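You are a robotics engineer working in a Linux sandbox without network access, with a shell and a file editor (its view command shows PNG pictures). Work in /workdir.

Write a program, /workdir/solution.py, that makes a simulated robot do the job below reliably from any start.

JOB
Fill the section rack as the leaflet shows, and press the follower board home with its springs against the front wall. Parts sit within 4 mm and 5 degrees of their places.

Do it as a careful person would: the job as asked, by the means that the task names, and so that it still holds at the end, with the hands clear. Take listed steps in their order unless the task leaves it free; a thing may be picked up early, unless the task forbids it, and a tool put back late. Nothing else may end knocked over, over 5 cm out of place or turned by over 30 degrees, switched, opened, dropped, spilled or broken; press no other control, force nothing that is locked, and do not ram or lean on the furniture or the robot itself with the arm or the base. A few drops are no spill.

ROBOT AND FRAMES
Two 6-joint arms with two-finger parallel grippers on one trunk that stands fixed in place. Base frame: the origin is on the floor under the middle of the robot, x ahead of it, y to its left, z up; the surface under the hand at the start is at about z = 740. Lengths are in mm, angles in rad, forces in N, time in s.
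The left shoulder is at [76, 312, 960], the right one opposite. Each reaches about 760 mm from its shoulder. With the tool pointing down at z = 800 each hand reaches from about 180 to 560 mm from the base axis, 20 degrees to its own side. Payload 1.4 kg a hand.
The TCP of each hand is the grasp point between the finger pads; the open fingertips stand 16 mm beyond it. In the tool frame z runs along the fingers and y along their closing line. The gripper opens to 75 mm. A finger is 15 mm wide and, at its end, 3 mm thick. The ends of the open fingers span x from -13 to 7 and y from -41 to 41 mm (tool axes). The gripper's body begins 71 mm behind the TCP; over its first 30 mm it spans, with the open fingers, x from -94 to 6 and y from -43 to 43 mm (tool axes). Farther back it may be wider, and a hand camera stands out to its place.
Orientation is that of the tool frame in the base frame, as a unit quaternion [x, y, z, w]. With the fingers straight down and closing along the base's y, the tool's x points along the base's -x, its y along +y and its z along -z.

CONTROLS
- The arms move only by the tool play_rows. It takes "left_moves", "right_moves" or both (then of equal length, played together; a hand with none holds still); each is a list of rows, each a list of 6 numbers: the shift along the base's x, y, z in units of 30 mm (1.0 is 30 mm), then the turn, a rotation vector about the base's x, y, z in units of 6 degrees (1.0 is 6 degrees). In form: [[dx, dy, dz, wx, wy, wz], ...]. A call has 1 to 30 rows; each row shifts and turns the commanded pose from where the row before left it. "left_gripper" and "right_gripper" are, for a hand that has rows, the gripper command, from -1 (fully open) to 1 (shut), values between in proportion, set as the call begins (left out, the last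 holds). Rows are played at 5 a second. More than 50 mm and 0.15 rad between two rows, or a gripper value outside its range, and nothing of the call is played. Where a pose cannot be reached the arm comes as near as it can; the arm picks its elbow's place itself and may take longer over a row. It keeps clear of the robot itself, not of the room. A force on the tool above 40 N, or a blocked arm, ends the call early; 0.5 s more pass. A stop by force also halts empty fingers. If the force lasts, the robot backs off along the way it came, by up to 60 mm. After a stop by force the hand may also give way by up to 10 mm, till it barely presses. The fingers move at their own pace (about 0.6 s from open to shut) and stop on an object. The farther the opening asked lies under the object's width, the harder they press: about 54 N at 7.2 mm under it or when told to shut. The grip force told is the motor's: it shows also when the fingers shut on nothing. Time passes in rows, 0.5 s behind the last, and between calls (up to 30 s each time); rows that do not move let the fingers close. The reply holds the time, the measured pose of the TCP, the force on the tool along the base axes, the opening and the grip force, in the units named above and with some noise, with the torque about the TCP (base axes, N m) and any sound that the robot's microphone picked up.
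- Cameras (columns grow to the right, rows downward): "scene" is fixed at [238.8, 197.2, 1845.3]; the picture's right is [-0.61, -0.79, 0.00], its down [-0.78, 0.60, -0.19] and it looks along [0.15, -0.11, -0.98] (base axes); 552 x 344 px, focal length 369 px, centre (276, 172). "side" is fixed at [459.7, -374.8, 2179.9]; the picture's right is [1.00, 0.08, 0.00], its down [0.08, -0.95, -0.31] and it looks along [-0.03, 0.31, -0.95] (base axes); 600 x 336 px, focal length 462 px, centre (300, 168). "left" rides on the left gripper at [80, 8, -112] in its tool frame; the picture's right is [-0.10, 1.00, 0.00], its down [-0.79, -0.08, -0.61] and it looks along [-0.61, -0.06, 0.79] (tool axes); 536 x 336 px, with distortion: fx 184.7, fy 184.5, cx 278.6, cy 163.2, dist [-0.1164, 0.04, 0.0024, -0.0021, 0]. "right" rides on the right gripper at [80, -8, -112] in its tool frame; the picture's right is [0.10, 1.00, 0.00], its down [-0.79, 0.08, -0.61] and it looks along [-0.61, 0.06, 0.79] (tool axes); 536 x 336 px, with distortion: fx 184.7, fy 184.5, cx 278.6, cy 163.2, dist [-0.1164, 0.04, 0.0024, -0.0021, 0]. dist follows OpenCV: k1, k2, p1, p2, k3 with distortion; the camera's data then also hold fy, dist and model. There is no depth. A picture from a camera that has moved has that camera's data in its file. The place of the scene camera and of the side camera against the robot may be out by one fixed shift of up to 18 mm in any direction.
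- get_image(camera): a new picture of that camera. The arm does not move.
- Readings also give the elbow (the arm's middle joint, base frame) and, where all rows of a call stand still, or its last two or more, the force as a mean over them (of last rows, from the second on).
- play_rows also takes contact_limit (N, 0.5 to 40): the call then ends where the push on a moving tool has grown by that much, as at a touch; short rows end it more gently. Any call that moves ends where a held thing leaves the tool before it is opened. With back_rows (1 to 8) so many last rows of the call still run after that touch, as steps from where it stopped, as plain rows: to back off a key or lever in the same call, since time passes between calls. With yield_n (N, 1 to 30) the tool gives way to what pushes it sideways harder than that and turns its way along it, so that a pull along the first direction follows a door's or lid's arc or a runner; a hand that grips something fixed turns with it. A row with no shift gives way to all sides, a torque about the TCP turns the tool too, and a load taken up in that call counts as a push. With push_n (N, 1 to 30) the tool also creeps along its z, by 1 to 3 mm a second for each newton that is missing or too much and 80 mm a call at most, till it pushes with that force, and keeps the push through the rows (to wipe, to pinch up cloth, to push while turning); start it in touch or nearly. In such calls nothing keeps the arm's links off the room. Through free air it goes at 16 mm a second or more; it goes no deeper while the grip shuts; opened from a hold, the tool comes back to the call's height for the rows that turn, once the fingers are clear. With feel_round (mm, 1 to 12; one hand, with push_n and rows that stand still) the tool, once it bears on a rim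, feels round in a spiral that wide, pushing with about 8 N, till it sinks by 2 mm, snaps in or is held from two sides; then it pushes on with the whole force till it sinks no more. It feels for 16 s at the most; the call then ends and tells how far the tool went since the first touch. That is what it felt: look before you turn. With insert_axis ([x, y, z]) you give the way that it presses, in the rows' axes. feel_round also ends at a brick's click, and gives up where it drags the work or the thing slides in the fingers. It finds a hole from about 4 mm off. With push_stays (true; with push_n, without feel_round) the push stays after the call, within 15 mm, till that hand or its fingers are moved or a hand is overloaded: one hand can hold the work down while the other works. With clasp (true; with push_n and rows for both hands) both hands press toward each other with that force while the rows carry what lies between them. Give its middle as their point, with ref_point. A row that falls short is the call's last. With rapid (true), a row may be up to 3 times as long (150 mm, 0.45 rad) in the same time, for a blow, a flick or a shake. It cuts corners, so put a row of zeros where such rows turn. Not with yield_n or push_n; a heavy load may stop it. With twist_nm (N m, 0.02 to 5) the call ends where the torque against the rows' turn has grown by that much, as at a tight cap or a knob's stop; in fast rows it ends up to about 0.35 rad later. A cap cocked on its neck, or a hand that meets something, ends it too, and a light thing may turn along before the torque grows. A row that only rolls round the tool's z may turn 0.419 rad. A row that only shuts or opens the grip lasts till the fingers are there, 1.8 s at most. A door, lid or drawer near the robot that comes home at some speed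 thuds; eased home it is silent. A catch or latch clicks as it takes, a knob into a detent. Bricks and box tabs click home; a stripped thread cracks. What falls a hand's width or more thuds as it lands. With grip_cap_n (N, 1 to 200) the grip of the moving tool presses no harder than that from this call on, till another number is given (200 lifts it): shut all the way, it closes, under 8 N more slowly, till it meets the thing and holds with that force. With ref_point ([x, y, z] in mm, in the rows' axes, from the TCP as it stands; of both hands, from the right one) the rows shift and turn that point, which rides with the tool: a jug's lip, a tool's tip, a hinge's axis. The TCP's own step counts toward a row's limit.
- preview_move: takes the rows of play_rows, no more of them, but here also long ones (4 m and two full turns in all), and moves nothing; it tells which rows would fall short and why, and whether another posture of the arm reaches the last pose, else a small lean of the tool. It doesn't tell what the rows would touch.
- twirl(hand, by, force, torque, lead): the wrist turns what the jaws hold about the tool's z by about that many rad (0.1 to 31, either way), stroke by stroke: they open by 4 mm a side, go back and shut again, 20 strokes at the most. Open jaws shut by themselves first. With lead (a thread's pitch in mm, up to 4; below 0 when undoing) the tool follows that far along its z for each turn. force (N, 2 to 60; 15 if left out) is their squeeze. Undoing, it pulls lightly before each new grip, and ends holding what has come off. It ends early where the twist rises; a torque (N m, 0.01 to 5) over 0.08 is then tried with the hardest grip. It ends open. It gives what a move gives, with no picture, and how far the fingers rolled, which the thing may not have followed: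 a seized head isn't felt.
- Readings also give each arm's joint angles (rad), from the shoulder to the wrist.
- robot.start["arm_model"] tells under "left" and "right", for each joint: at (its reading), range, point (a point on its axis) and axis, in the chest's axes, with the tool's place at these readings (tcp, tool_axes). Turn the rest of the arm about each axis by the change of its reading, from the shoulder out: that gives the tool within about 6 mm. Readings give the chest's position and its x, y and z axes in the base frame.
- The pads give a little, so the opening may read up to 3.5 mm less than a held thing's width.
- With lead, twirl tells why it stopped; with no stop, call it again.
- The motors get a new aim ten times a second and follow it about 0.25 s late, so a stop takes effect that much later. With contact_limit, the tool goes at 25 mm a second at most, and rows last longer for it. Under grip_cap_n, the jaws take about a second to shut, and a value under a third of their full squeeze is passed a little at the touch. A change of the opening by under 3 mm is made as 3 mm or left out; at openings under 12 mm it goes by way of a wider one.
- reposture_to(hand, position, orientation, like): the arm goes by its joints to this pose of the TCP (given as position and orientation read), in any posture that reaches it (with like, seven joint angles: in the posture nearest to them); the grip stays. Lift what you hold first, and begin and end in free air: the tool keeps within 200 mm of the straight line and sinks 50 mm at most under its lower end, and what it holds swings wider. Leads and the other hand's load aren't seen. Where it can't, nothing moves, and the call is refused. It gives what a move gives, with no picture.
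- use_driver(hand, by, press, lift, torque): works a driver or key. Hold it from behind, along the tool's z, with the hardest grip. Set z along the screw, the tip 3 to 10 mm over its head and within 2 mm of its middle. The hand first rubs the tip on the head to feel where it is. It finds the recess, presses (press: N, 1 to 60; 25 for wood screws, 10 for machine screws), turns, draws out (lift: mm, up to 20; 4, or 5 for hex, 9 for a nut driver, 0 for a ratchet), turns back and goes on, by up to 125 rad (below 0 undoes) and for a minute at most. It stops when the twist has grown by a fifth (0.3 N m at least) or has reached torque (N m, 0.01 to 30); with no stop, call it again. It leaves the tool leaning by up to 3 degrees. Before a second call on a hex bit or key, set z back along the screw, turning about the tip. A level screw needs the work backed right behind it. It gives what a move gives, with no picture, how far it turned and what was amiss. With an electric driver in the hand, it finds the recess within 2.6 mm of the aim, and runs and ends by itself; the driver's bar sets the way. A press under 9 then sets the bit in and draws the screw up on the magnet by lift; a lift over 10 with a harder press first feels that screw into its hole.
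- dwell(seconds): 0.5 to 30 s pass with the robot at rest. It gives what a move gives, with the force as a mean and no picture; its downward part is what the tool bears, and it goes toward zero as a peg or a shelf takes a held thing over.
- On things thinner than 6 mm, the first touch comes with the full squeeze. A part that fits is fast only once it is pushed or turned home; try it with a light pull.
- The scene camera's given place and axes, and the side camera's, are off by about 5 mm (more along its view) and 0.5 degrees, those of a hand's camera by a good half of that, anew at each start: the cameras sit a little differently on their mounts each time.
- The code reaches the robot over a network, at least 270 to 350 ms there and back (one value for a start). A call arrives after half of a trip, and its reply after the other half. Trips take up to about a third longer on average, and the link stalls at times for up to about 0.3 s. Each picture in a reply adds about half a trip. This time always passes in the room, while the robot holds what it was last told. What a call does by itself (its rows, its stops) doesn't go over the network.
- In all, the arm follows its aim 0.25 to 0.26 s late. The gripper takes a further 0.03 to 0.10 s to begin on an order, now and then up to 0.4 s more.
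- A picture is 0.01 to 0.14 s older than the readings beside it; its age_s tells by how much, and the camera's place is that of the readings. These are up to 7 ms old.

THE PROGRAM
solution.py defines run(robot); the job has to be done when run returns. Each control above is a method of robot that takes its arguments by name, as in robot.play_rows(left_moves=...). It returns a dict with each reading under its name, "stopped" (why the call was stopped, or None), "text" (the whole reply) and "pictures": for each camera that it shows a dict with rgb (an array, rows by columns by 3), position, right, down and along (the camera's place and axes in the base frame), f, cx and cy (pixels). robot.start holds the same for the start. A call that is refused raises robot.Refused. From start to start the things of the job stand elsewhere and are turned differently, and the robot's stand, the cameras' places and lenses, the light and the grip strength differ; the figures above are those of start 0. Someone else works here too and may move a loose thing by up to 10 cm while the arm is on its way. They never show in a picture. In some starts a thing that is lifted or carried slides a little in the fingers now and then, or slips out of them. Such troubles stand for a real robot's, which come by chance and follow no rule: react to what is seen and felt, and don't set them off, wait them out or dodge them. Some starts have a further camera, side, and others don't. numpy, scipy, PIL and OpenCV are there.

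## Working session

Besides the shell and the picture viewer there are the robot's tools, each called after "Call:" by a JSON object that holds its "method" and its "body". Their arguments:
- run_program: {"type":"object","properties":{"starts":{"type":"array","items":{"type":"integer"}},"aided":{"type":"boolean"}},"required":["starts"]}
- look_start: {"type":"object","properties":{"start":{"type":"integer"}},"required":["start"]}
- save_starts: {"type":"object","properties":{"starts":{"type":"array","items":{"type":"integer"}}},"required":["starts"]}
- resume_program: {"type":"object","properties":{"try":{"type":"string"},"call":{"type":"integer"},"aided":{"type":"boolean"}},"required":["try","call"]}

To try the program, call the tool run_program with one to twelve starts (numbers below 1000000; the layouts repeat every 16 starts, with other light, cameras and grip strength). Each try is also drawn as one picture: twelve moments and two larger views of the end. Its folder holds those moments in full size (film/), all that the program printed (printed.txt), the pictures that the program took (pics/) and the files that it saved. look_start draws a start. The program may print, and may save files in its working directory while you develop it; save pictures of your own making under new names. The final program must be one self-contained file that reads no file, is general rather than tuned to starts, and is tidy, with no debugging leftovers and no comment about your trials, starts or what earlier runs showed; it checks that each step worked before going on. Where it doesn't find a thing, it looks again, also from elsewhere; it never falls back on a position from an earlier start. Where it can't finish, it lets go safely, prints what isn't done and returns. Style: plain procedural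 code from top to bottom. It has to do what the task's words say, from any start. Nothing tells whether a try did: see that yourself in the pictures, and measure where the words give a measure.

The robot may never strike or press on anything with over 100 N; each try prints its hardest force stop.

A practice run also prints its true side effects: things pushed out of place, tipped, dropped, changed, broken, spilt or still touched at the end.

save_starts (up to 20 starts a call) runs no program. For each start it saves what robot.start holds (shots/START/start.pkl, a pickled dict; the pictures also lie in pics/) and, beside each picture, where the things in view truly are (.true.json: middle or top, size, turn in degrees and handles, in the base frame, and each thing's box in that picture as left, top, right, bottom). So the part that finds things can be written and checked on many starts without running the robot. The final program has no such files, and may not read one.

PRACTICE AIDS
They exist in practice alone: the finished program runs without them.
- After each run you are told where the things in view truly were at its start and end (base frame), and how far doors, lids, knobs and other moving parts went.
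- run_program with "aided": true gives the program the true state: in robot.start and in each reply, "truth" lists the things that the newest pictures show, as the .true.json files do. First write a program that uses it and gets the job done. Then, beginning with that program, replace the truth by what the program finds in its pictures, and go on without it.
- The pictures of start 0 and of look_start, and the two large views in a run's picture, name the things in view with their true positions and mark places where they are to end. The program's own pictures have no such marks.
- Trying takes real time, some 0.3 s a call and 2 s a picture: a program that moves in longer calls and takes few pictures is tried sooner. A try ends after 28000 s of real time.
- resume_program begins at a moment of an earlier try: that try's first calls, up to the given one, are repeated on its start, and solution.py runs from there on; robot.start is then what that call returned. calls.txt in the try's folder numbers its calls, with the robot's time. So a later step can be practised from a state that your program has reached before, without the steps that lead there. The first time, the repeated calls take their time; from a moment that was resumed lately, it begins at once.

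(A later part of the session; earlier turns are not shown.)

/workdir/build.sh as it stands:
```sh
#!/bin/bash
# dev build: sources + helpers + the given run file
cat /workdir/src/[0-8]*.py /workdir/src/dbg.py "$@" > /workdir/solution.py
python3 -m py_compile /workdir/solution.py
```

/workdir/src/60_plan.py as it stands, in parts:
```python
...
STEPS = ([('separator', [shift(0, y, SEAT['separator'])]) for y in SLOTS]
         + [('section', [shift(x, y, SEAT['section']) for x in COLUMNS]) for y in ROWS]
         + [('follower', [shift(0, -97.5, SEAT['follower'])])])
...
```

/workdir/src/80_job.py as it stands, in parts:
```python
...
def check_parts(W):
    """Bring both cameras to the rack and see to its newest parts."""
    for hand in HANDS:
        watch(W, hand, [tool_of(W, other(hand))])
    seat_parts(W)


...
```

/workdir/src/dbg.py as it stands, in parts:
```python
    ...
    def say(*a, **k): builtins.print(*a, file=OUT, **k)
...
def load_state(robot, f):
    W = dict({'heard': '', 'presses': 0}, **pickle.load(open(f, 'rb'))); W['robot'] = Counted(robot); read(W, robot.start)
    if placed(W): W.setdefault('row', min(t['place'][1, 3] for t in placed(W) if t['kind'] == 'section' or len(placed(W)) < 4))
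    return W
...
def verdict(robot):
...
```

```bash
cd /workdir && cat src/65_handle.py; cat ex/r22.py; cat summ.py chk.py
```

```text
# ---------------------------------------------------------------- looking and holding

PINCH = shift(z=8)
# How a thing may have slid and swung between the fingers, the small slides first.
SLIDES = np.array([PINCH @ shift(x, 0, z) @ turn(y=angle) @ inverse(PINCH)
                   for x, z, angle in product(sorted(range(-36, 37, 3), key=abs), range(-9, 19, 3), np.arange(-27, 28, 1.5))])


def refit(W, views, wanted, wide=False, slide=np.eye(4)):
    """The merit and the estimate that views give if the wanted things have moved a little, or widely, or slid."""
    trial = fork(W)
    rack, things = rack_of(trial), []
    moved_to(trial, rack, rack['pose'], (4 if wide else 1) * spread_of(1, 1, 0, 0, 0, 0.3))
    for thing, copy in zip(W['things'], trial['things']):
        if thing in wanted and thing['hand']:
            # boards stay square to the pads
            give = {'follower': 0.5, 'separator': 0.1}.get(thing['kind'], 1)
            copy['pose'] = slide @ copy['pose']
            unsettle(trial, [copy], PINCH, (3 if wide else 1) * spread_of(1, 0.2 * give, 1, 0.7 * give, 1, 0.4 * give))
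        elif thing in wanted and copy is not rack and (thing['kind'] == 'section' or thing not in placed(W)):
            unsettle(trial, [copy], copy['pose'], (4 if wide else 1) * spread_of(2.5, 2.5, 0, 0, 0, 1.5))
        # separators in their stand are too easily taken for one another
        if thing in wanted or thing['kind'] != 'separator' or thing not in loose(W):
            things.append(copy)
    return update(trial, views, things, 14 if wide else len(views)), trial


def estimate(W, views, wanted, thorough):
    """Of the small, the wide and the sliding moves of the wanted things, take that which fits the views best."""
    score, first = refit(W, views, wanted)
    results = [(score + 10, first)]
    copies = [(thing, copy) for thing, copy in zip(W['things'], first['things']) if thing in wanted]
    for thing, copy in copies:
        if thing['hand'] and (len(views) > 1 or thing['kind'] == 'section'):
            slides = SLIDES if thorough or not is_seen(copy, 0.6) else SLIDES[:len(SLIDES) // 5]
            for slide in slides[likeliest(first, views, thing['kind'], tool_of(first, thing['hand']) @ slides @ thing['pose'])]:
                if apart(thing['kind'], slide @ thing['pose'], copy['pose']) > 2.5:
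                    results.append(refit(W, views, wanted, slide=slide))
    if not all(is_seen(copy, 0.62) for _, copy in copies):
        results.append(refit(W, views, wanted, wide=True))
    adopt(W, max(results, key=lambda result: result[0])[1])


def look(W, hands, *wanted, thorough=False):
    """Take pictures into the estimate; they must show the wanted things."""
    estimate(W, [snap(W, hand) for hand in hands], wanted, thorough)
    for thing in wanted:
        need(is_seen(thing, 0.58 if thing['kind'] == 'rack' else 0.47), f"the {thing['kind']} is not where it should be")


def is_gripping(W, hand, width):
    return max(0.45, width - 6) < W['opening'][hand] < width + 2.5


def grab(W, way):
    """Find the thing from close by and shut the fingers on it."""
    hand, thing, grasp = way['hand'], way['thing'], way['grasp']
    travel(W, hand, pose_of(W, thing) @ grasp @ shift(z=-40), CEILING - 30 * (grasp[2, 2] > -0.7))
    set_grip(W, hand, way['width'] + way['spare'])
    look(W, HANDS if thing['hand'] else [hand], thing)
    at = pose_of(W, thing) @ grasp
    settle(W, hand, at @ shift(z=-25), 3)
    if way['spare'] < 10:
        settle(W, hand, at @ shift(z=-14), 0.9)
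        go_through(W, hand, [at], 2)
    settle(W, hand, at, 1.3)
    set_grip(W, hand, 0)
    need(is_gripping(W, hand, way['width']), f"the fingers have missed the {thing['kind']}")


def note_grip(W, way):
    """The fingers centre a thing and turn it square to them, but a section can rock on its thin rail."""
    hand, thing, rail = way['hand'], way['thing'], way['width'] > 30
    off = untwist(inverse(tool_of(W, hand)) @ pose_of(W, thing) @ way['grasp'] @ PINCH) - untwist(PINCH)
    thing.update(hand=hand, width=way['width'])
    put_at(W, thing, PINCH @ twist(off * [1, 0, 1, rail, 1, 0]) @ inverse(way['grasp'] @ PINCH),
           spread_of(1.5, 0.5, 1.5, 2 if rail else 0.25, 1.5, 0.3), PINCH)


def lift(W, way):
    """Lift the grabbed thing a little and see how it lies in the hand."""
    hand, thing = way['hand'], way['thing']
    thing['home'] = thing['pose']
    note_grip(W, way)
    go_through(W, hand, [shift(z=25) @ tool_of(W, hand)])
    need(is_gripping(W, hand, way['width']), f"the {thing['kind']} has slipped out")
    look(W, [hand], thing)


def let_go(W, hand, opening, M, spread):
    """Open the fingers and note that the held thing stands at about M."""
    thing = held_by(W, hand)
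    follow(W, hand, [W['joints'][hand]])
    set_grip(W, hand, opening)
    thing['hand'] = None
    put_at(W, thing, M, spread)


def back_off(W, hand):
    go_through(W, hand, [tool_of(W, hand) @ shift(z=-40)])


def marks_of(thing):
    """Marks on the tool by which a held thing is steered: the ends of its foot and a point above."""
    x = HALF[thing['kind']][0]
    return apply(thing['pose'], [(x, 0, 0), (-x, 0, 0), (0, 0, 40)])


def way_down(W, thing, spot):
    return way_up(W, thing['hand'], shift(z=12) @ spot @ inverse(thing['pose']), CEILING + 12)[::-1]


def set_down(W, thing, spot):
    """Stand the held thing on a spot of the table."""
    hand = thing['hand']
    travel(W, hand, true_tool(hand, W['cal'][hand], way_down(W, thing, spot)[0]))
    look(W, HANDS, thing, thorough=True)
    follow(W, hand, way_down(W, thing, spot), learn=True)
    look(W, HANDS, thing)
    settle(W, hand, nod_above(W, hand, spot @ inverse(thing['pose']), 8), 1.5, marks_of(thing))
    follow(W, hand, [nodded(hand, W['joints'][hand], mm) for mm in (3, 6, 9, 12, 14)])
    let_go(W, hand, thing['width'] + 16, upright(pose_of(W, thing), spot[2, 3]), standing(thing['kind'], 2, 1))
    back_off(W, hand)
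    look(W, [hand], thing)


def make_room(W, way, goal):
    """Take the idle hand out of the way that the other will go, to a thing and on to its goal."""
    at, to = way['thing']['pose'] @ way['grasp'], goal @ way['grasp']
    ends = [tool_of(W, way['hand']), shift(z=40) @ at, at, shift(z=140) @ at, shift(z=40) @ to, to]
    watch(W, other(way['hand']), ends[:1] + [M for A, B in zip(ends, ends[1:]) for M in between(A, B, 40)])


def drag(W, way):
    """Slide the rack over the table to its goal."""
    hand, rack = way['hand'], way['thing']
    make_room(W, way, way['goal'])
    grab(W, way)
    rack.setdefault('home', rack['pose'])
    hold = inverse(rack['pose']) @ tool_of(W, hand)
    go_through(W, hand, [shift(z=2) @ M @ hold for M in (rack['pose'], way['goal'])] + [way['goal'] @ hold], 6)
    follow(W, hand, [W['joints'][hand]])
    set_grip(W, hand, way['width'] + 18)
    moved_to(W, rack, upright(tool_of(W, hand) @ inverse(hold), TABLE), standing('rack', 3, 2))
    back_off(W, hand)
    look(W, [hand], rack)


def push(W, way):
    """Push the rack over the table to its goal, with the open fingers against the outside of a wall."""
    hand, rack, clear = way['hand'], way['thing'], way['clear'] @ way['grasp']
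    make_room(W, way, way['goal'])
    travel(W, hand, shift(z=40) @ rack['pose'] @ clear)
    set_grip(W, hand, way['width'])
    look(W, HANDS, rack)
    settle(W, hand, rack['pose'] @ clear, 3)
    shove(W, hand, way['goal'] @ way['grasp'])
    gone = (tool_of(W, hand) - rack['pose'] @ way['grasp'])[:2, 3]
    moved_to(W, rack, shift(*gone) @ rack['pose'], standing('rack', 5, 3))
    go_through(W, hand, [rack['pose'] @ clear, shift(z=40) @ rack['pose'] @ clear], 6)
    look(W, HANDS, rack)


def move(W, way):
    """Stand a part on another spot of the table; a fallen section is turned upright on the way."""
    thing, lie = way['thing'], way.get('lie', np.eye(4))
    as_found = dict(way, grasp=lie @ way['grasp'])
    make_room(W, as_found, shift(z=140) @ way['goal'] @ inverse(lie))
    grab(W, as_found)
    if 'lie' in way:
        thing.update(kind='section', pose=thing['pose'] @ lie)
    lift(W, way)
    set_down(W, thing, way['goal'])


def hand_over(W, way):
    """Hold the follower up in the air and let the other hand take it."""
    taker, thing = way['hand'], way['thing']
    giver = other(taker)
    park(W, taker)
    travel(W, giver, way['goal'] @ inverse(thing['pose']))
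    watch(W, taker, [tool_of(W, giver)])
    look(W, HANDS, thing, thorough=True)
    grab(W, way)
    note_grip(W, way)
    set_grip(W, giver, way['width'] + 18)
    back_off(W, giver)
    park(W, giver)
    need(is_gripping(W, taker, way['width']), 'the follower has slipped out')


def nodded(hand, q, mm):
    """Motor angles with the shoulder alone lowered so that the tool sinks by so much."""
    reach = np.linalg.norm((forward(hand, q)[:3, 3] - shoulder(hand))[:2]) - 20
    return q + [0, mm / reach, 0, 0, 0, 0]


def nod_above(W, hand, M, mm):
    """The tool's pose from which the shoulder alone brings it down to M, by so much."""
    return true_tool(hand, W['cal'][hand], nodded(hand, joints_for(hand, W['cal'][hand], M), -mm))

def run(robot):
    f = max(((-np.linalg.norm(np.subtract(pickle.load(open(f, 'rb'))['joints']['left'], np.delete(robot.start['left_joint angles'], 2))), f) for f in FILES))[1]
    W = load_state(robot, f); say(f)
    try:
        thing = [t for t in W['things'] if t['kind'] == 'follower'][0]
        look(W, HANDS, rack_of(W), thing)
        rack, top = rack_of(W)['pose'], HEIGHT[thing['kind']]
        pushes = np.array([pinch(0, 0, top, heading, lean) @ shift(x=-2) for heading in (0, 180) for lean in range(-25, 26, 5)])
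        costs = {hand: 10 * (1 + pushes[:, 2, 2]) + picking(W, hand, thing['pose'] @ pushes) for hand in HANDS}
        hand = min(HANDS, key=lambda hand: costs[hand].min() + np.linalg.norm(tool_of(W, hand)[:3, 3] - rack[:3, 3]) / 50)
        at = thing['pose'] @ pushes[costs[hand].argmin()]
        watch(W, other(hand), [tool_of(W, hand), shift(z=40) @ at, at])
        travel(W, hand, shift(z=25) @ at)
        set_grip(W, hand, 0)
        look(W, HANDS, rack_of(W), thing)
        at = thing['pose'] @ pushes[costs[hand].argmin()]
        settle(W, hand, shift(z=6) @ at, 1.2)
        say(hand, show(at), np.degrees(W['joints'][hand]).round())
        for d in [0] + list(range(5, 81, 5)):
            follow(W, hand, [joints_for(hand, W['cal'][hand], shift(z=-d) @ at)])
            r = W['reading']
            say(d, showv(inverse(at) @ tool_of(W, hand)), r[hand + '_wrist_force'], [k for k in r if 'ound' in k or 'hear' in k], [(k, r[k]) for k in r if k not in ('text', 'truth', 'pictures') and not k.startswith(('left', 'right', 'chest'))])
            if 'snap' in r['text']: say(r['text']); break
        go_through(W, hand, [shift(z=45) @ at], 6)
        look(W, HANDS, rack_of(W), thing)
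    except Exception: say(traceback.format_exc()[-900:])
    verdict(robot)
FILES = ['/workdir/runs/068_start222/s15.pkl']
import glob,sys,re
for f in sorted(glob.glob('/workdir/runs/%s*/out.txt'%sys.argv[1]),key=lambda f:int(re.search(r'start(\d+)',f).group(1))):
    s=open(f,errors='ignore').read(); n=int(re.search(r'start(\d+)',f).group(1)); B=s.split('\n-- ')[1:]
    def tag(b):
        k=b[:3]
        if 'insert' in b: return k+('%d'%(b.count('enter_rim') or (b.count('enter_sep')+1)//2))+'!'*('TROUBLE' in b)
        return '['+k+(' re' if '-> [0. 0.]' in b else '')+'!'*('TROUBLE' in b)+']'
    print(n,'L%d'%(n%16),' '.join(map(tag,B)).replace('1 ',' '),re.findall(r'VERDICT.*',s))
    for l in s.split('\n'):
        if l.startswith('TROUBLE') or 'Error' in l: print('     ',l[8:].replace('; the commanded pose is now the measured one','').replace('run>work>','')[:170])
# usage: lines "start rack x y yaw | seps ... | secs ... | fol"; each thing x y z yaw
import sys, numpy as np
SL=(62.4,11,-40.4); ROWS=(88.1,36.7,-14.7,-65.8)
want={'sep':[(0,y,800) for y in SL],'sec':[(x,y,800) for y in ROWS for x in(-54.3,54.3)],'fol':[(0,-102,800)]}
for l in sys.stdin:
    if not l.strip(): continue
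    p=l.split('|'); n,rx,ry,ra=map(float,p[0].split()); a=np.radians(ra); R=np.array([[np.cos(a),np.sin(a)],[-np.sin(a),np.cos(a)]])
    out=[]
    for k,s in zip(want,p[1:]):
        T=np.array(s.replace(',',' ').split(),float).reshape(-1,4); P=np.c_[(T[:,:2]-[rx,ry])@R.T,T[:,2]]
        D=np.linalg.norm(P[:,None]-np.array(want[k]),axis=2); assert len(T)==len(want[k]) and len(set(D.argmin(1)))==len(T),(n,k)
        per=360 if k=='fol' else 180
        out.append('%s %.1f mm %.0f deg'%(k,D.min(1).max(),np.abs((T[:,3]-ra+per/2)%per-per/2).max()))
    print(int(n),'; '.join(out))
```

```bash
cd /workdir && cat ex/r20.py; cat src/60_plan.py
```

```text
def run(robot):
    f = max(((np.linalg.norm(np.subtract(pickle.load(open(f, 'rb'))['joints']['left'], np.delete(robot.start['left_joint angles'], 2))) * -1, f) for f in FILES))[1]
    W = load_state(robot, f); say(f)
    force = 'right' if '224' in f else 'left'
    inner = placing
    globals()['placing'] = lambda W, rack, hand, kind, place, grasps: inner(W, rack, hand, kind, place, grasps) + (0 if hand == force else np.inf)
    try:
        kind, places = STEPS[-1]
        insert(W, *fetch(W, kind, places)); seat_parts(W)
    except Exception: say(traceback.format_exc()[-900:])
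    verdict(robot)
FILES = ['/workdir/runs/068_start224/s14.pkl', '/workdir/runs/068_start232/s14.pkl']


# ---------------------------------------------------------------- places and grasps

SEAT = {'section': RACK_FLOOR, 'separator': 16.0, 'follower': RACK_FLOOR}
SEPARATOR_TOP = SEAT['separator'] + HEIGHT['separator']
ROWS = (SLOTS[0] + 25.7, SLOTS[1] + 25.7, SLOTS[2] + 25.7, SLOTS[2] - 25.4)
COLUMNS = (-54.3, 54.3)
# The leaflet's order; the places of one step may be filled in any order.
STEPS = ([('separator', [shift(0, y, SEAT['separator'])]) for y in SLOTS]
         + [('section', [shift(x, y, SEAT['section']) for x in COLUMNS]) for y in ROWS]
         + [('follower', [shift(0, -97.5, SEAT['follower'])])])
TIP = {'section': 5.0, 'separator': 4.0, 'follower': 2.5}


def pinch(x, y, z, heading, lean, tilt=0, depth=0):
    """The tool in a thing's frame, with its fingertips so deep past a point. It leans about its closing line."""
    return shift(x, y, z) @ turn(z=heading) @ turn(x=tilt) @ turn(y=lean) @ DOWN @ shift(z=depth - 16)


def grasp_set(width, grasps):
    poses, costs = zip(*grasps)
    return {'width': width, 'poses': np.array(poses), 'costs': np.array(costs, float)}


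def top_grasps(kind, width, depth, aside, tilts, span):
    """Grasps across a part's top edge that keep the fingers within a span of its middle."""
    grasps = []
    for heading, lean, tilt, along in product((0, 180), range(-35, 36, 5), tilts, (0, -0.5, 0.5, -1, 1)):
        M = pinch(along * aside, 0, HEIGHT[kind] - 1.5, heading, lean, tilt, depth + width / 2 * abs(np.sin(np.radians(tilt))))
        points = apply(M, hand_points(width))
        if np.abs(points[points[:, 2] < HEIGHT[kind] + 3, 0]).max() < span:
            grasps.append((M, (lean / 25) ** 2 + (tilt / 9) ** 2 + 0.7 * along ** 2))
    return grasp_set(width, grasps)


def wall_grasps():
    """Grasps on a side wall of a section, slanting down into either face, with the inner finger clear of rails and comb."""
    grasps, lying = [], shift(z=TABLE)
    for x, s, lean in product((-52.5, 52.5), (1, -1), range(36, 73, 6)):
        M = pinch(x, -13, 52, 90 * s, -lean * s)
        if clearance(apply(lying @ LIES['lying section'][0] @ M, hand_points(21)), [('lying section', lying)]) > 3:
            grasps += [(turn(z=face) @ M, 3 + ((lean - 50) / 20) ** 2) for face in (0, 180)]
    return grasp_set(3.0, grasps)


# The frames of a fallen section in which a rail is its top.
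LIES = {'leaning section': [np.eye(4)],
        'lying section': [turn(z=angle) @ shift(0, -54, 24) @ turn(x=-90) for angle in (0, 180)],
        'tipped section': [turn(z=angle) @ shift(-54, 0, 54) @ turn(y=90) for angle in (0, 180)]}
TOPS = {'section': top_grasps('section', 2 * NOTCH, 17, 15, (0, -5, 5, -10, 10, -18, 18), 29),
        'separator': top_grasps('separator', 2.0, 20, 50, (0,), 110),
        'follower': top_grasps('follower', 10.0, 12, 25, (0,), 55),
        'tipped section': top_grasps('tipped section', 48.0, 10, 15, (0, -10, 10), 40),
        'lying section': grasp_set(3.0, [(turn(z=side) @ pinch(52.5, 0, rim - 1.5, heading, lean, 0, 14), (lean / 25) ** 2)
                                         for side, rim in zip((0, 90, 180, 270), (48, 24 + NOTCH) * 2)
                                         for heading, lean in product((90, -90), range(-30, 31, 15))])}
TOPS['leaning section'] = TOPS['section']
# In the rack there is room for the fingertips only.
NIPS = dict(TOPS, section=top_grasps('section', 2 * NOTCH, 8, 15, (0, -5, 5, -10, 10), 29))
WALLS = wall_grasps()
SHOULDERS = grasp_set(48.0, [(turn(z=end) @ pinch(52.5, 0, 95, 90 - 90 * s, lean * s, 0, 12), 2 + ((lean - 45) / 20) ** 2)
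                             for end, s, lean in product((0, 180), (1, -1), range(25, 66, 10))])
# Held by a corner, beyond its springs, the follower has room for the other hand.
TOPS['follower'] = grasp_set(10.0, list(zip(TOPS['follower']['poses'], TOPS['follower']['costs']))
                             + [(turn(z=end) @ pinch(82, 0, 96, 90 - 90 * s, lean * s), lean / 25)
                                for end, s, lean in product((0, 180), (1, -1), (45, 55, 70))])
# The poses in the air at which it may change hands.
MEETINGS = np.array([shift(x, y, CEILING + 15 + 2 * abs(pitch)) @ turn(z=yaw) @ turn(y=pitch) @ turn(x=roll)
                     for x, y, yaw, pitch, roll in product((280, 350, 420), range(-150, 151, 75), range(0, 360, 15),
                                                           (0, -20, 20), (0, -20, 20))])
# The middles of the rack's rims, each with its y toward the inside.
RIM_FRAMES = [turn(z=side) @ shift(0, -out, RACK_HEIGHT) for side, out in ((0, 119.5), (90, 115), (180, 119.5), (270, 115))]
RIMS = grasp_set(11.5, [(rim @ pinch(0, 0, 0, heading, lean, 0, 18), (lean / 20) ** 2)
                        for rim, heading, lean in product(RIM_FRAMES, (0, 180), (0, -15, 15))])
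PUSHES = grasp_set(75.0, [(pinch(0, -14, 0, heading, lean, 0, 15), (lean / 20) ** 2)
                          for heading, lean in product((90, -90), (0, -10, 10))])


def posed(kind, place, x, y, height, tip_x=0.0, tip_y=0.0):
    """A pose beside a place in the rack, tipped about the rack's axes, with its lowest corner at a height."""
    M = turn(x=tip_x) @ turn(y=tip_y)
    low = apply(M, foot_points(kind))[:, 2].min()
    return shift(place[0, 3] + x, place[1, 3] + y, height - low) @ M @ pose(place[:3, :3])


def neighbours(W, place):
    return [t for t in placed(W) if t['place'][1, 3] == place[1, 3] and t['place'][0, 3] != place[0, 3]]


def low_end(W, hand, place):
    """The sign of the rack's x at the end that goes in first: the one at a neighbour, or at a side wall, or the nearer one."""
    x = -place[0, 3] if neighbours(W, place) else place[0, 3]
    return np.sign(x or apply(inverse(rack_of(W)['pose']), [shoulder(hand)])[0, 0])


def arrival(W, hand, kind, place):
    return posed(kind, place, 0, 0, RACK_HEIGHT + 20, 0, TIP[kind] * low_end(W, hand, place))


def open_places(W, places):
    return [M for M in places if not any(np.allclose(M[:3, 3], t['place'][:3, 3]) for t in placed(W))]


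# ---------------------------------------------------------------- choosing what to do
# A way is a thing, a hand, a grasp and a goal, with a cost that grows as the arm loses its sureness.

def strain(W, hand, tools, bent):
    """The cost of being near a joint's end or the body, or of an elbow bent by less than so many degrees, at the worst pose."""
    q = joints_for(hand, W['cal'][hand], np.array(tools))
    spare, elbow, room = np.degrees(slack(q).min(0)), np.degrees(q[..., 2].min(0)), body_room(hand, q).min(0)
    cost = 0.6 * np.maximum(0, 9 - spare) + (np.maximum(0, bent - elbow) / 8) ** 2 + 0.2 * np.maximum(0, 20 - room)
    return np.where((spare > 2.5) & (room > 2), cost, np.inf)


def picking(W, hand, tools):
    return strain(W, hand, [tools, tools @ shift(z=-40), shift(z=25) @ tools], 48)


def placing(W, rack, hand, kind, place, grasps):
    poses = [place, arrival(W, hand, kind, place), posed(kind, place, 0, 0, SEPARATOR_TOP)]
    poses += [posed(kind, place, 0, 0, SEPARATOR_TOP, 8)] * (kind == 'section')
    return np.where(np.abs(grasps[..., 0, 3]) > 85, np.inf, strain(W, hand, [rack @ M @ grasps for M in poses], 62))


def meeting(W, hand, hold):
    """What it costs a hand to have the follower in a hold at each pose in the air, with the wrist on its own side."""
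    tools = MEETINGS @ hold
    aside = SIDE[hand] * (apply(tools, [-WRIST_TO_TCP])[:, 0, 1] - MEETINGS[:, 1, 3])
    is_clear = (aside > 20) & (apply(tools, CORNERS)[..., 2].min(1) > CEILING + 15)
    return np.where(is_clear, picking(W, hand, tools) + 3 * (1 - MEETINGS[:, 2, 2]), np.inf)


def passes(W, giver, holds):
    """From each of a giver's holds on the follower to each grasp of the other hand: the cost, and the pose in the air."""
    grasps, points, costs, spots = TOPS['follower']['poses'], hand_points(28), [], []
    taking = np.array([meeting(W, other(giver), grasp) for grasp in grasps])
    for hold in holds:
        room = cKDTree(apply(hold, points)).query(apply(grasps, points), distance_upper_bound=120)[0].min(1)
        both = meeting(W, giver, hold) + taking
        costs.append(np.where(room > 30, 3 + (60 / (room + 1)) ** 2 + both.min(1), np.inf))
        spots.append(MEETINGS[both.argmin(1)])
    return np.array(costs), spots


def onward(W, rack, kind, place):
    """For each hand and top grasp, what it costs to bring a part to a place. The follower may change hands three times."""
    grasps = TOPS[kind]
    costs = puts = {hand: placing(W, rack, hand, kind, place, grasps['poses']) for hand in HANDS}
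    if kind == 'follower':
        if 'passes' not in W:
            table = passes(W, 'left', grasps['poses'])[0]
            W['passes'] = {'left': table, 'right': table.T}
        for _ in range(3):
            costs = {hand: np.minimum(puts[hand], (W['passes'][hand] + grasps['costs'] + costs[other(hand)]).min(1))
                     for hand in HANDS}
    return {hand: grasps['costs'] + costs[hand] for hand in HANDS}


def spins(kind, places):
    return [place @ turn(z=angle) for place in places for angle in ((0,) if kind == 'follower' else (0, 180))]


def solids_but(W, thing):
    return [(t['kind'], t['pose']) for t in W['things'] if t is not thing and not t['hand']]


def best_of(costs, count):
    return [k for k in np.argsort(costs)[:count] if np.isfinite(costs[k])]


def has_room(W, way, M):
    """Whether the open hand and the wrist can come down to the grasp on the thing at M, and leave it again."""
    at, solids = M @ way['grasp'], solids_but(W, way['thing'])
    tools = np.array([at, at @ shift(z=-20), at @ shift(z=-40), shift(z=30) @ at @ shift(z=-40)])
    return (clearance(apply(tools, [-WRIST_TO_TCP]), solids).min() > WRIST_RADIUS
            and clearance(apply(tools, hand_points(way['width'] + way['spare'])), solids).min() > way['spare'] / 3 - 4)


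def ways_with(thing, hand, grasps, costs, count, spare=18, **more):
    """The cheapest ways to take a thing with one of a set of grasps, the fingers opened so much wider than it."""
    return [dict(more, cost=costs[k], thing=thing, hand=hand, grasp=grasps['poses'][k], width=grasps['width'], spare=spare)
            for k in best_of(costs, count)]


def cheapest(ways):
    return sorted(ways, key=lambda way: way['cost'])


def picks(W, thing, count=8):
    """Ways to take a loose part that have room."""
    kind, ways = thing['kind'], []
    sets = [TOPS[kind]] * int(thing['pose'][2, 2] > 0.75)
    if kind == 'section':
        sets.append(SHOULDERS if abs(thing['pose'][2, 0]) > 0.7 else WALLS)
    for hand, grasps in product(free_hands(W), sets):
        costs = grasps['costs'] + picking(W, hand, thing['pose'] @ grasps['poses'])
        roomy = ways_with(thing, hand, grasps, costs, 24) + ways_with(thing, hand, grasps, costs + 3, 24, 10)
        ways += list(islice((way for way in roomy if has_room(W, way, thing['pose'])), count))
    return ways


def release_height(W, thing, place, grasp, opening, tip=0):
    """The lowest height in the rack at which the fingers have room to let go of a part, or None."""
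    heights = np.arange(place[2, 3], 36)
    tools = np.array([rack_of(W)['pose'] @ posed(thing['kind'], place, 0, 0, height, tip) @ grasp for height in heights])
    fits = clearance(apply(tools, hand_points(opening)), solids_but(W, thing)) > 1
    return heights[fits.argmax()] if fits.any() else None


def ways_in(W, rack, kind, places, count):
    """The cheapest ways to bring a loose part of a kind to one of the places."""
    things, grasps, ways = loose(W, kind), TOPS[kind], []
    taking = [(thing, hand, picking(W, hand, thing['pose'] @ grasps['poses'])) for thing, hand in product(things, HANDS)]
    for place in spins(kind, places):
        costs = onward(W, rack, kind, place)
        for thing, hand, pick in taking:
            ways += ways_with(thing, hand, grasps, pick + costs[hand], count, goal=place)
    return cheapest(ways)


def best_way_in(W, kind, places):
    for way in ways_in(W, rack_of(W)['pose'], kind, places, 12):
        if has_room(W, way, way['thing']['pose']) and (
                kind != 'section' or release_height(W, way['thing'], way['goal'], way['grasp'], way['width'] + 4)):
            return way
    return None


def best_place(W, thing, places):
    """The (cost, place) that suits the hold on a thing best."""
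    rack, kind, hold = rack_of(W)['pose'], thing['kind'], inverse(thing['pose'])
    return min(((placing(W, rack, thing['hand'], kind, M, hold), M) for M in spins(kind, places)), key=lambda pair: pair[0])


def easiest_hold(W, rack, kind, places, hands=HANDS):
    """The (cost, hand, grasp) that suits one of the places best, wherever the part may come from."""
    grasps = TOPS[kind]
    holds = [(grasps['costs'] + placing(W, rack, hand, kind, place, grasps['poses']), hand)
             for hand, place in product(hands, places)]
    costs, hand = min(holds, key=lambda hold: hold[0].min())
    return costs.min(), hand, grasps['poses'][costs.argmin()]


def free_spots(W, thing, keep_out):
    """Poses on the known part of the table where a thing stands well clear of everything else, each with its toll.

    The toll grows with the way there, and where no hand can take the thing from above."""
    (low, high), M = W['table'], thing['home'] if thing['hand'] else thing['pose']
    spots = np.array([shift(*p) for p in grid(low[0], high[0], low[1], high[1], TABLE, TABLE)])
    spots = (spots[:, None] @ about(2, np.radians(yaw_of(M) + np.arange(0, 360, 15)))).reshape(-1, 4, 4)
    feet = apply(spots, foot_points(thing['kind']))
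    borne = apply(spots, foot_points(thing['kind']) * [0.6, 0.6, 1])[..., :2]
    free = ((borne > low) & (borne < high)).all((1, 2))
    for solid in solids_but(W, thing) + W['stands'] + keep_out:
        free[free] = gap(feet[free], *solid) > 18
    spots, grasps = spots[free], TOPS[thing['kind']]
    toll = np.linalg.norm(spots[:, :3, 3] - M[:3, 3], axis=1) / 150 + (3 - (spots * M)[:, :3, :3].sum((1, 2))) / 2
    from_above = [picking(W, hand, spots @ grasps['poses'][grasps['costs'].argmin()]) for hand in HANDS]
    return spots, toll + np.min(from_above, 0).clip(0, 4)


def best_move(W, things, keep_out, next_hold=None):
    """The cheapest way to stand one of the things on a free spot, from which a hand can take it with a next grasp."""
    ways = []
    for thing in things:
        spots, toll = free_spots(W, thing, keep_out)
        if next_hold:
            toll = toll + 2 * picking(W, next_hold[0], spots @ next_hold[1])
        spots, toll = spots[best_of(toll, 5000)], toll[best_of(toll, 5000)]
        for way in picks(W, thing):
            costs = way['cost'] + toll + picking(W, way['hand'], spots @ way['grasp'])
            ways += [dict(way, cost=costs[n], goal=spots[n]) for n in best_of(costs, 500)]
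    for way in cheapest(ways):
        if all(has_room(W, dict(way, grasp=grasp, spare=18), way['goal']) for grasp in [way['grasp'], *(next_hold or ())[1:]]):
            return way
    return None


def best_spot(W, thing):
    """A free spot for a held section, not the same one each time, or None."""
    spots, toll = free_spots(W, thing, [])
    way = {'thing': thing, 'grasp': inverse(thing['pose']), 'width': thing['width'], 'spare': 18}
    costs = toll + picking(W, thing['hand'], spots @ way['grasp']) + W['random'].uniform(0, 1, len(spots))
    return next((spots[n] for n in best_of(costs, 500) if has_room(W, way, spots[n])), None)


def best_righting(W, things):
    """The cheapest way to stand a fallen one of the things up, or else to lay it where a slanting hand can do so."""
    ways, fallen = [], [thing for thing in things if thing['kind'] in LIES]
    for thing, lie in [(thing, lie) for thing in fallen for lie in LIES[thing['kind']]]:
        trial = fork(W)
        section = trial['things'][W['things'].index(thing)]
        section.update(kind='section', pose=thing['pose'] @ lie)
        way = best_move(trial, [section], [])
        ways += [dict(way, thing=thing, lie=lie)] if way else []
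    for thing, hand in product([] if ways else fallen, HANDS):
        slanting = LIES[thing['kind']][0] @ (SHOULDERS if thing['kind'] == 'tipped section' else WALLS)['poses']
        way = best_move(W, [thing], [], (hand, slanting[np.abs(slanting[:, 2, 2] + 0.7).argmin()]))
        ways += [way] if way else []
    return min(ways, key=lambda way: way['cost'], default=None)


def best_takeover(W, thing, place):
    """The cheapest way for the other hand to take over the follower, or None if it is better placed as it is held."""
    hand = other(thing['hand'])
    (costs,), (spots,) = passes(W, thing['hand'], [inverse(thing['pose'])])
    costs = costs + onward(W, rack_of(W)['pose'], 'follower', place)[hand]
    if costs.min() >= best_place(W, thing, [place])[0]:
        return None
    return ways_with(thing, hand, TOPS['follower'], costs, 1, goal=spots[costs.argmin()])[0]


def best_regrasp(W, thing):
    """The cheapest way to take a part in the rack by its top again. Little play for the fingertips counts against it."""
    grasps, ways = NIPS[thing['kind']], []
    for hand, spare in product(HANDS, (3.5, 6, 10)):
        costs = grasps['costs'] + sum(picking(W, hand, M @ grasps['poses'])
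                                      for M in (thing['pose'], rack_of(W)['pose'] @ thing['place']))
        points = hand_points(grasps['width'] + spare)
        tips = apply(thing['pose'] @ grasps['poses'], points[points[:, 2] > 10])
        play = np.clip(clearance(tips, solids_but(W, thing)), 0.1, spare / 2)
        ways += ways_with(thing, hand, grasps, costs + 10 / play + W['random'].uniform(0, 1, len(costs)), 20, spare)
    return next((way for way in cheapest(ways) if has_room(W, way, thing['pose'])), None)


def picking_among(W, thing, solids):
    """What it would cost to take a loose part with only these solids around it."""
    trial = dict(W, things=[{'kind': kind, 'pose': M, 'hand': None} for kind, M in solids])
    return min((way['cost'] for way in picks(trial, thing, 1)), default=np.inf)


def in_the_way(W, goal):
    """The ground that the rack sweeps on its way to a goal, the things that must make way, and the cost of that.

    These are the things that it would hit, or shut in once it is filled. One that is shut in already counts heavily."""
    swept, blockers, cost = [('rack', M) for M in between(rack_of(W)['pose'], goal, 20)], [], 0
    filled = [('rack', goal)] + [(kind, goal @ place) for kind, places in STEPS for place in places]
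    for thing in loose(W):
        is_hit = min(gap(apply(thing['pose'], foot_points(thing['kind'])), *solid) for solid in swept) < 7
        if is_hit or picking_among(W, thing, filled) > picking_among(W, thing, []) + 5:
            if thing['kind'] == 'section' and (is_hit or picks(W, thing, 1)):
                blockers.append(thing)
            else:
                cost += np.inf if is_hit else 30
    return swept, blockers, cost + 1.5 * len(blockers)


def rack_cost(W, rack):
    """What it costs to fill the open places with the rack at a pose."""
    costs = []
    for kind, places in STEPS:
        for place in open_places(W, places) if loose(W, kind) else []:
            left, right = (min(easiest_hold(W, rack, kind, [place], [hand])[0], 20) for hand in HANDS)
            if kind == 'section':
                costs.append(0.9 * min(left, right) + 0.1 * max(left, right))
            else:
                ways = ways_in(W, rack, kind, [place], 1)
                costs.append(ways[0]['cost'] if ways else min(left, right) + 30)
    return max(costs, default=0) + 0.1 * sum(costs)


def best_rack_move(W):
    """The way to drag the rack that pays best, or None if it may stay. Sections may be in that way."""
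    rack, grasps, goals = rack_of(W), RIMS, []
    best, least = None, rack_cost(W, rack['pose']) + min(in_the_way(W, rack['pose'])[2], 60) - 1
    for dx, dy in product(range(40, -201, -20), range(-140, 141, 20)):
        goal = shift(dx, dy) @ rack['pose']
        # it stays well on the table, and leaves room in front of the robot
        overhang = W['table'][0][0] + HALF['rack'][1] - goal[0, 3]
        cost = np.hypot(dx, dy) / 35 + max(0, overhang - 30) / 15
        if cost < least and overhang < 60 and goal[0, 3] > 345 and apply(goal, foot_points('rack'))[:, 0].min() > 195:
            goals.append((cost + rack_cost(W, goal), goal))
    for cost, goal in sorted(goals, key=lambda pair: pair[0]):
        cost += in_the_way(W, goal)[2] if cost < least else 0
        if cost < least:
            best, least = goal, cost
    ways = []
    for hand in free_hands(W) if best is not None else []:
        costs = grasps['costs'] + sum(picking(W, hand, M @ grasps['poses']) for M in (rack['pose'], best))
        # a pull from the front keeps the rack straight
        costs += (rack['pose'] @ grasps['poses'])[:, 0, 3] / 50
        ways += ways_with(rack, hand, grasps, costs, 10, goal=best)
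    return next((way for way in cheapest(ways) if has_room(W, way, rack['pose'])), None)


def best_push(W, home):
    """The way to push the rack toward its home, square to one of its nearer walls, or None. Sideways comes first."""
    rack, ways = rack_of(W), []
    for rim, hand, share in product(RIM_FRAMES, HANDS, (1, 0.75, 0.5)):
        inward = (rack['pose'] @ rim)[:, 1]
        distance = share * (home - rack['pose'])[:, 3] @ inward
        goal, grasps = shift(*inward[:3] * distance) @ rack['pose'], dict(PUSHES, poses=rim @ PUSHES['poses'])
        room = min(gap(apply(goal, foot_points('rack')), *stand) for stand in W['stands'])
        if distance > 25 and inward[0] > -0.5 and room > 10:
            costs = grasps['costs'] + sum(picking(W, hand, M @ grasps['poses']) for M in (rack['pose'], goal))
            costs += 10 * abs(inward[0]) - 20 * share
            ways += ways_with(rack, hand, grasps, costs, 1, goal=goal, clear=shift(*rim[:3, 1] * -10))
    return min(ways, key=lambda way: way['cost'], default=None)
```

```bash
cd /workdir && ls runs | tail -40; nproc; uptime
```

```text
068_start221
068_start222
068_start223
068_start224
068_start225
068_start226
068_start227
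068_start228
068_start229
068_start230
068_start231
068_start232
069_start233
069_start234
069_start235
069_start236
069_start237
069_start238
069_start239
069_start240
069_start241
069_start242
069_start243
069_start244
070_start224
071_start232
072_start257
072_start258
072_start259
072_start260
072_start261
072_start262
072_start263
072_start265
072_start266
072_start268
072_start269
072_start271
073_start222
074_start222
2
 00:22:34 up 19:52,  0 users,  load average: 0.03, 0.05, 0.53
```

```bash
cd /workdir && cat > ex/r24.py <<'EOF'

def run(robot):
    W = load_state(robot, '/workdir/runs/068_start222/s15.pkl')
    W['row'] = STEPS[-1][1][0][1, 3]
    try:
        check_parts(W)
        say('heard', W['heard'], W['presses'])
    except Exception: say(traceback.format_exc()[-900:])
    verdict(robot)
EOF
./build.sh ex/r24.py && grep -n "STATE" runs/068_start222/out.txt | tail -4
```

```text
132:STATE s13 t 1062.0 calls 453
144:STATE s14 t 1153.7 calls 492
158:STATE s15 t 1248.5 calls 534
159:STATE s16 t 1264.6 calls 539
```

Call:
{"method": "resume_program", "body": {"try": "068_start222", "call": 534, "aided": true}}

```text
start 222: the program ran to its end; ended at 1286 s after 20 calls; force stops 0; side effects: none; picture: runs/075_start222/film.png
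truly, at the start (base frame, mm): section rack middle [400.0, -49.0, 798.0], turned -92.0 degrees; separator middle [425.0, 339.0, 792.0], turned 0.0 degrees; separator middle [425.0, 306.0, 792.0], turned 0.0 degrees; separator middle [425.0, 271.0, 792.0], turned 0.0 degrees; comb section middle [505.0, 185.0, 794.0], turned -96.0 degrees; comb section middle [517.0, -300.0, 794.0], turned -90.0 degrees; comb section middle [429.0, 167.0, 794.0], turned -94.0 degrees; comb section middle [439.0, -274.0, 794.0], turned -79.0 degrees; comb section middle [350.0, 168.0, 794.0], turned -82.0 degrees; comb section middle [355.0, -303.0, 794.0], turned -86.0 degrees; comb section middle [233.0, 193.0, 794.0], turned -93.0 degrees; comb section middle [241.0, -267.0, 794.0], turned -98.0 degrees; sprung follower board middle [425.0, -404.0, 802.0], turned -180.0 degrees
truly, at the end (base frame, mm): section rack middle [400.0, -49.0, 798.0], turned -92.0 degrees; separator middle [463.0, -52.0, 800.0], turned -92.0 degrees; separator middle [411.0, -49.0, 800.0], turned -92.0 degrees; separator middle [360.0, -48.0, 800.0], turned -92.0 degrees; comb section middle [332.0, -100.0, 800.0], turned 88.0 degrees; comb section middle [439.0, 5.0, 800.0], turned -92.0 degrees; comb section middle [336.0, 8.0, 800.0], turned 88.0 degrees; comb section middle [487.0, -106.0, 800.0], turned 88.0 degrees; comb section middle [490.0, 2.0, 800.0], turned -92.0 degrees; comb section middle [436.0, -104.0, 800.0], turned 88.0 degrees; comb section middle [387.0, 6.0, 800.0], turned -92.0 degrees; comb section middle [384.0, -103.0, 800.0], turned -92.0 degrees; sprung follower board middle [298.0, -45.0, 800.0], turned -92.0 degrees; leaflet middle [715.0, 59.0, 873.0], turned -92.0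 degrees
```

```bash
cd /workdir && cat runs/075_start222/out.txt; awk 'length>128{print FILENAME": "FNR": "length}' src/[0-8]*.py
```

```text
    1 seat_part 77/84/79/87 c [  0.7 -96.6  60. ] z 5.4..6.6 rot [-0.4  0.3  0.1] T [  -0.4 -102.1   61. ] tilt 0 foot 7 R 400 -49 -92
    2 press     74/86 c [  0.7 -96.6  59.8] z 5.2..6.5 rot [-0.4  0.3  0.1] T [  -0.4 -102.1   61. ] tilt 0 foot 7 R 400 -49 -92
  !! play_rows None ["right joints allow a turn about the tool's z of: [2.793, -1.396]", 'heard: snap'] [array([ 50.,  29.,  94.,  58.,  88., -39.])]
      PRESS 0 -0/0 -0/1 5/2 8/1 10/1 12/1 -0/1 snap
    3 seat_part 74/76/68/92 c [  1.  -96.9  59.1] z 4.1..6.1 rot [-0.4  0.5  0.2] T [  -0.4 -102.1   60. ] tilt 0 foot 6 R 400 -49 -92
heard snap 1
VERDICT [1.3 0.  0. ] [1, 0, 1, 0, 1, 1, 1, 0, 1, 0, 1, 0]
src/40_motion.py: 27: 130
```

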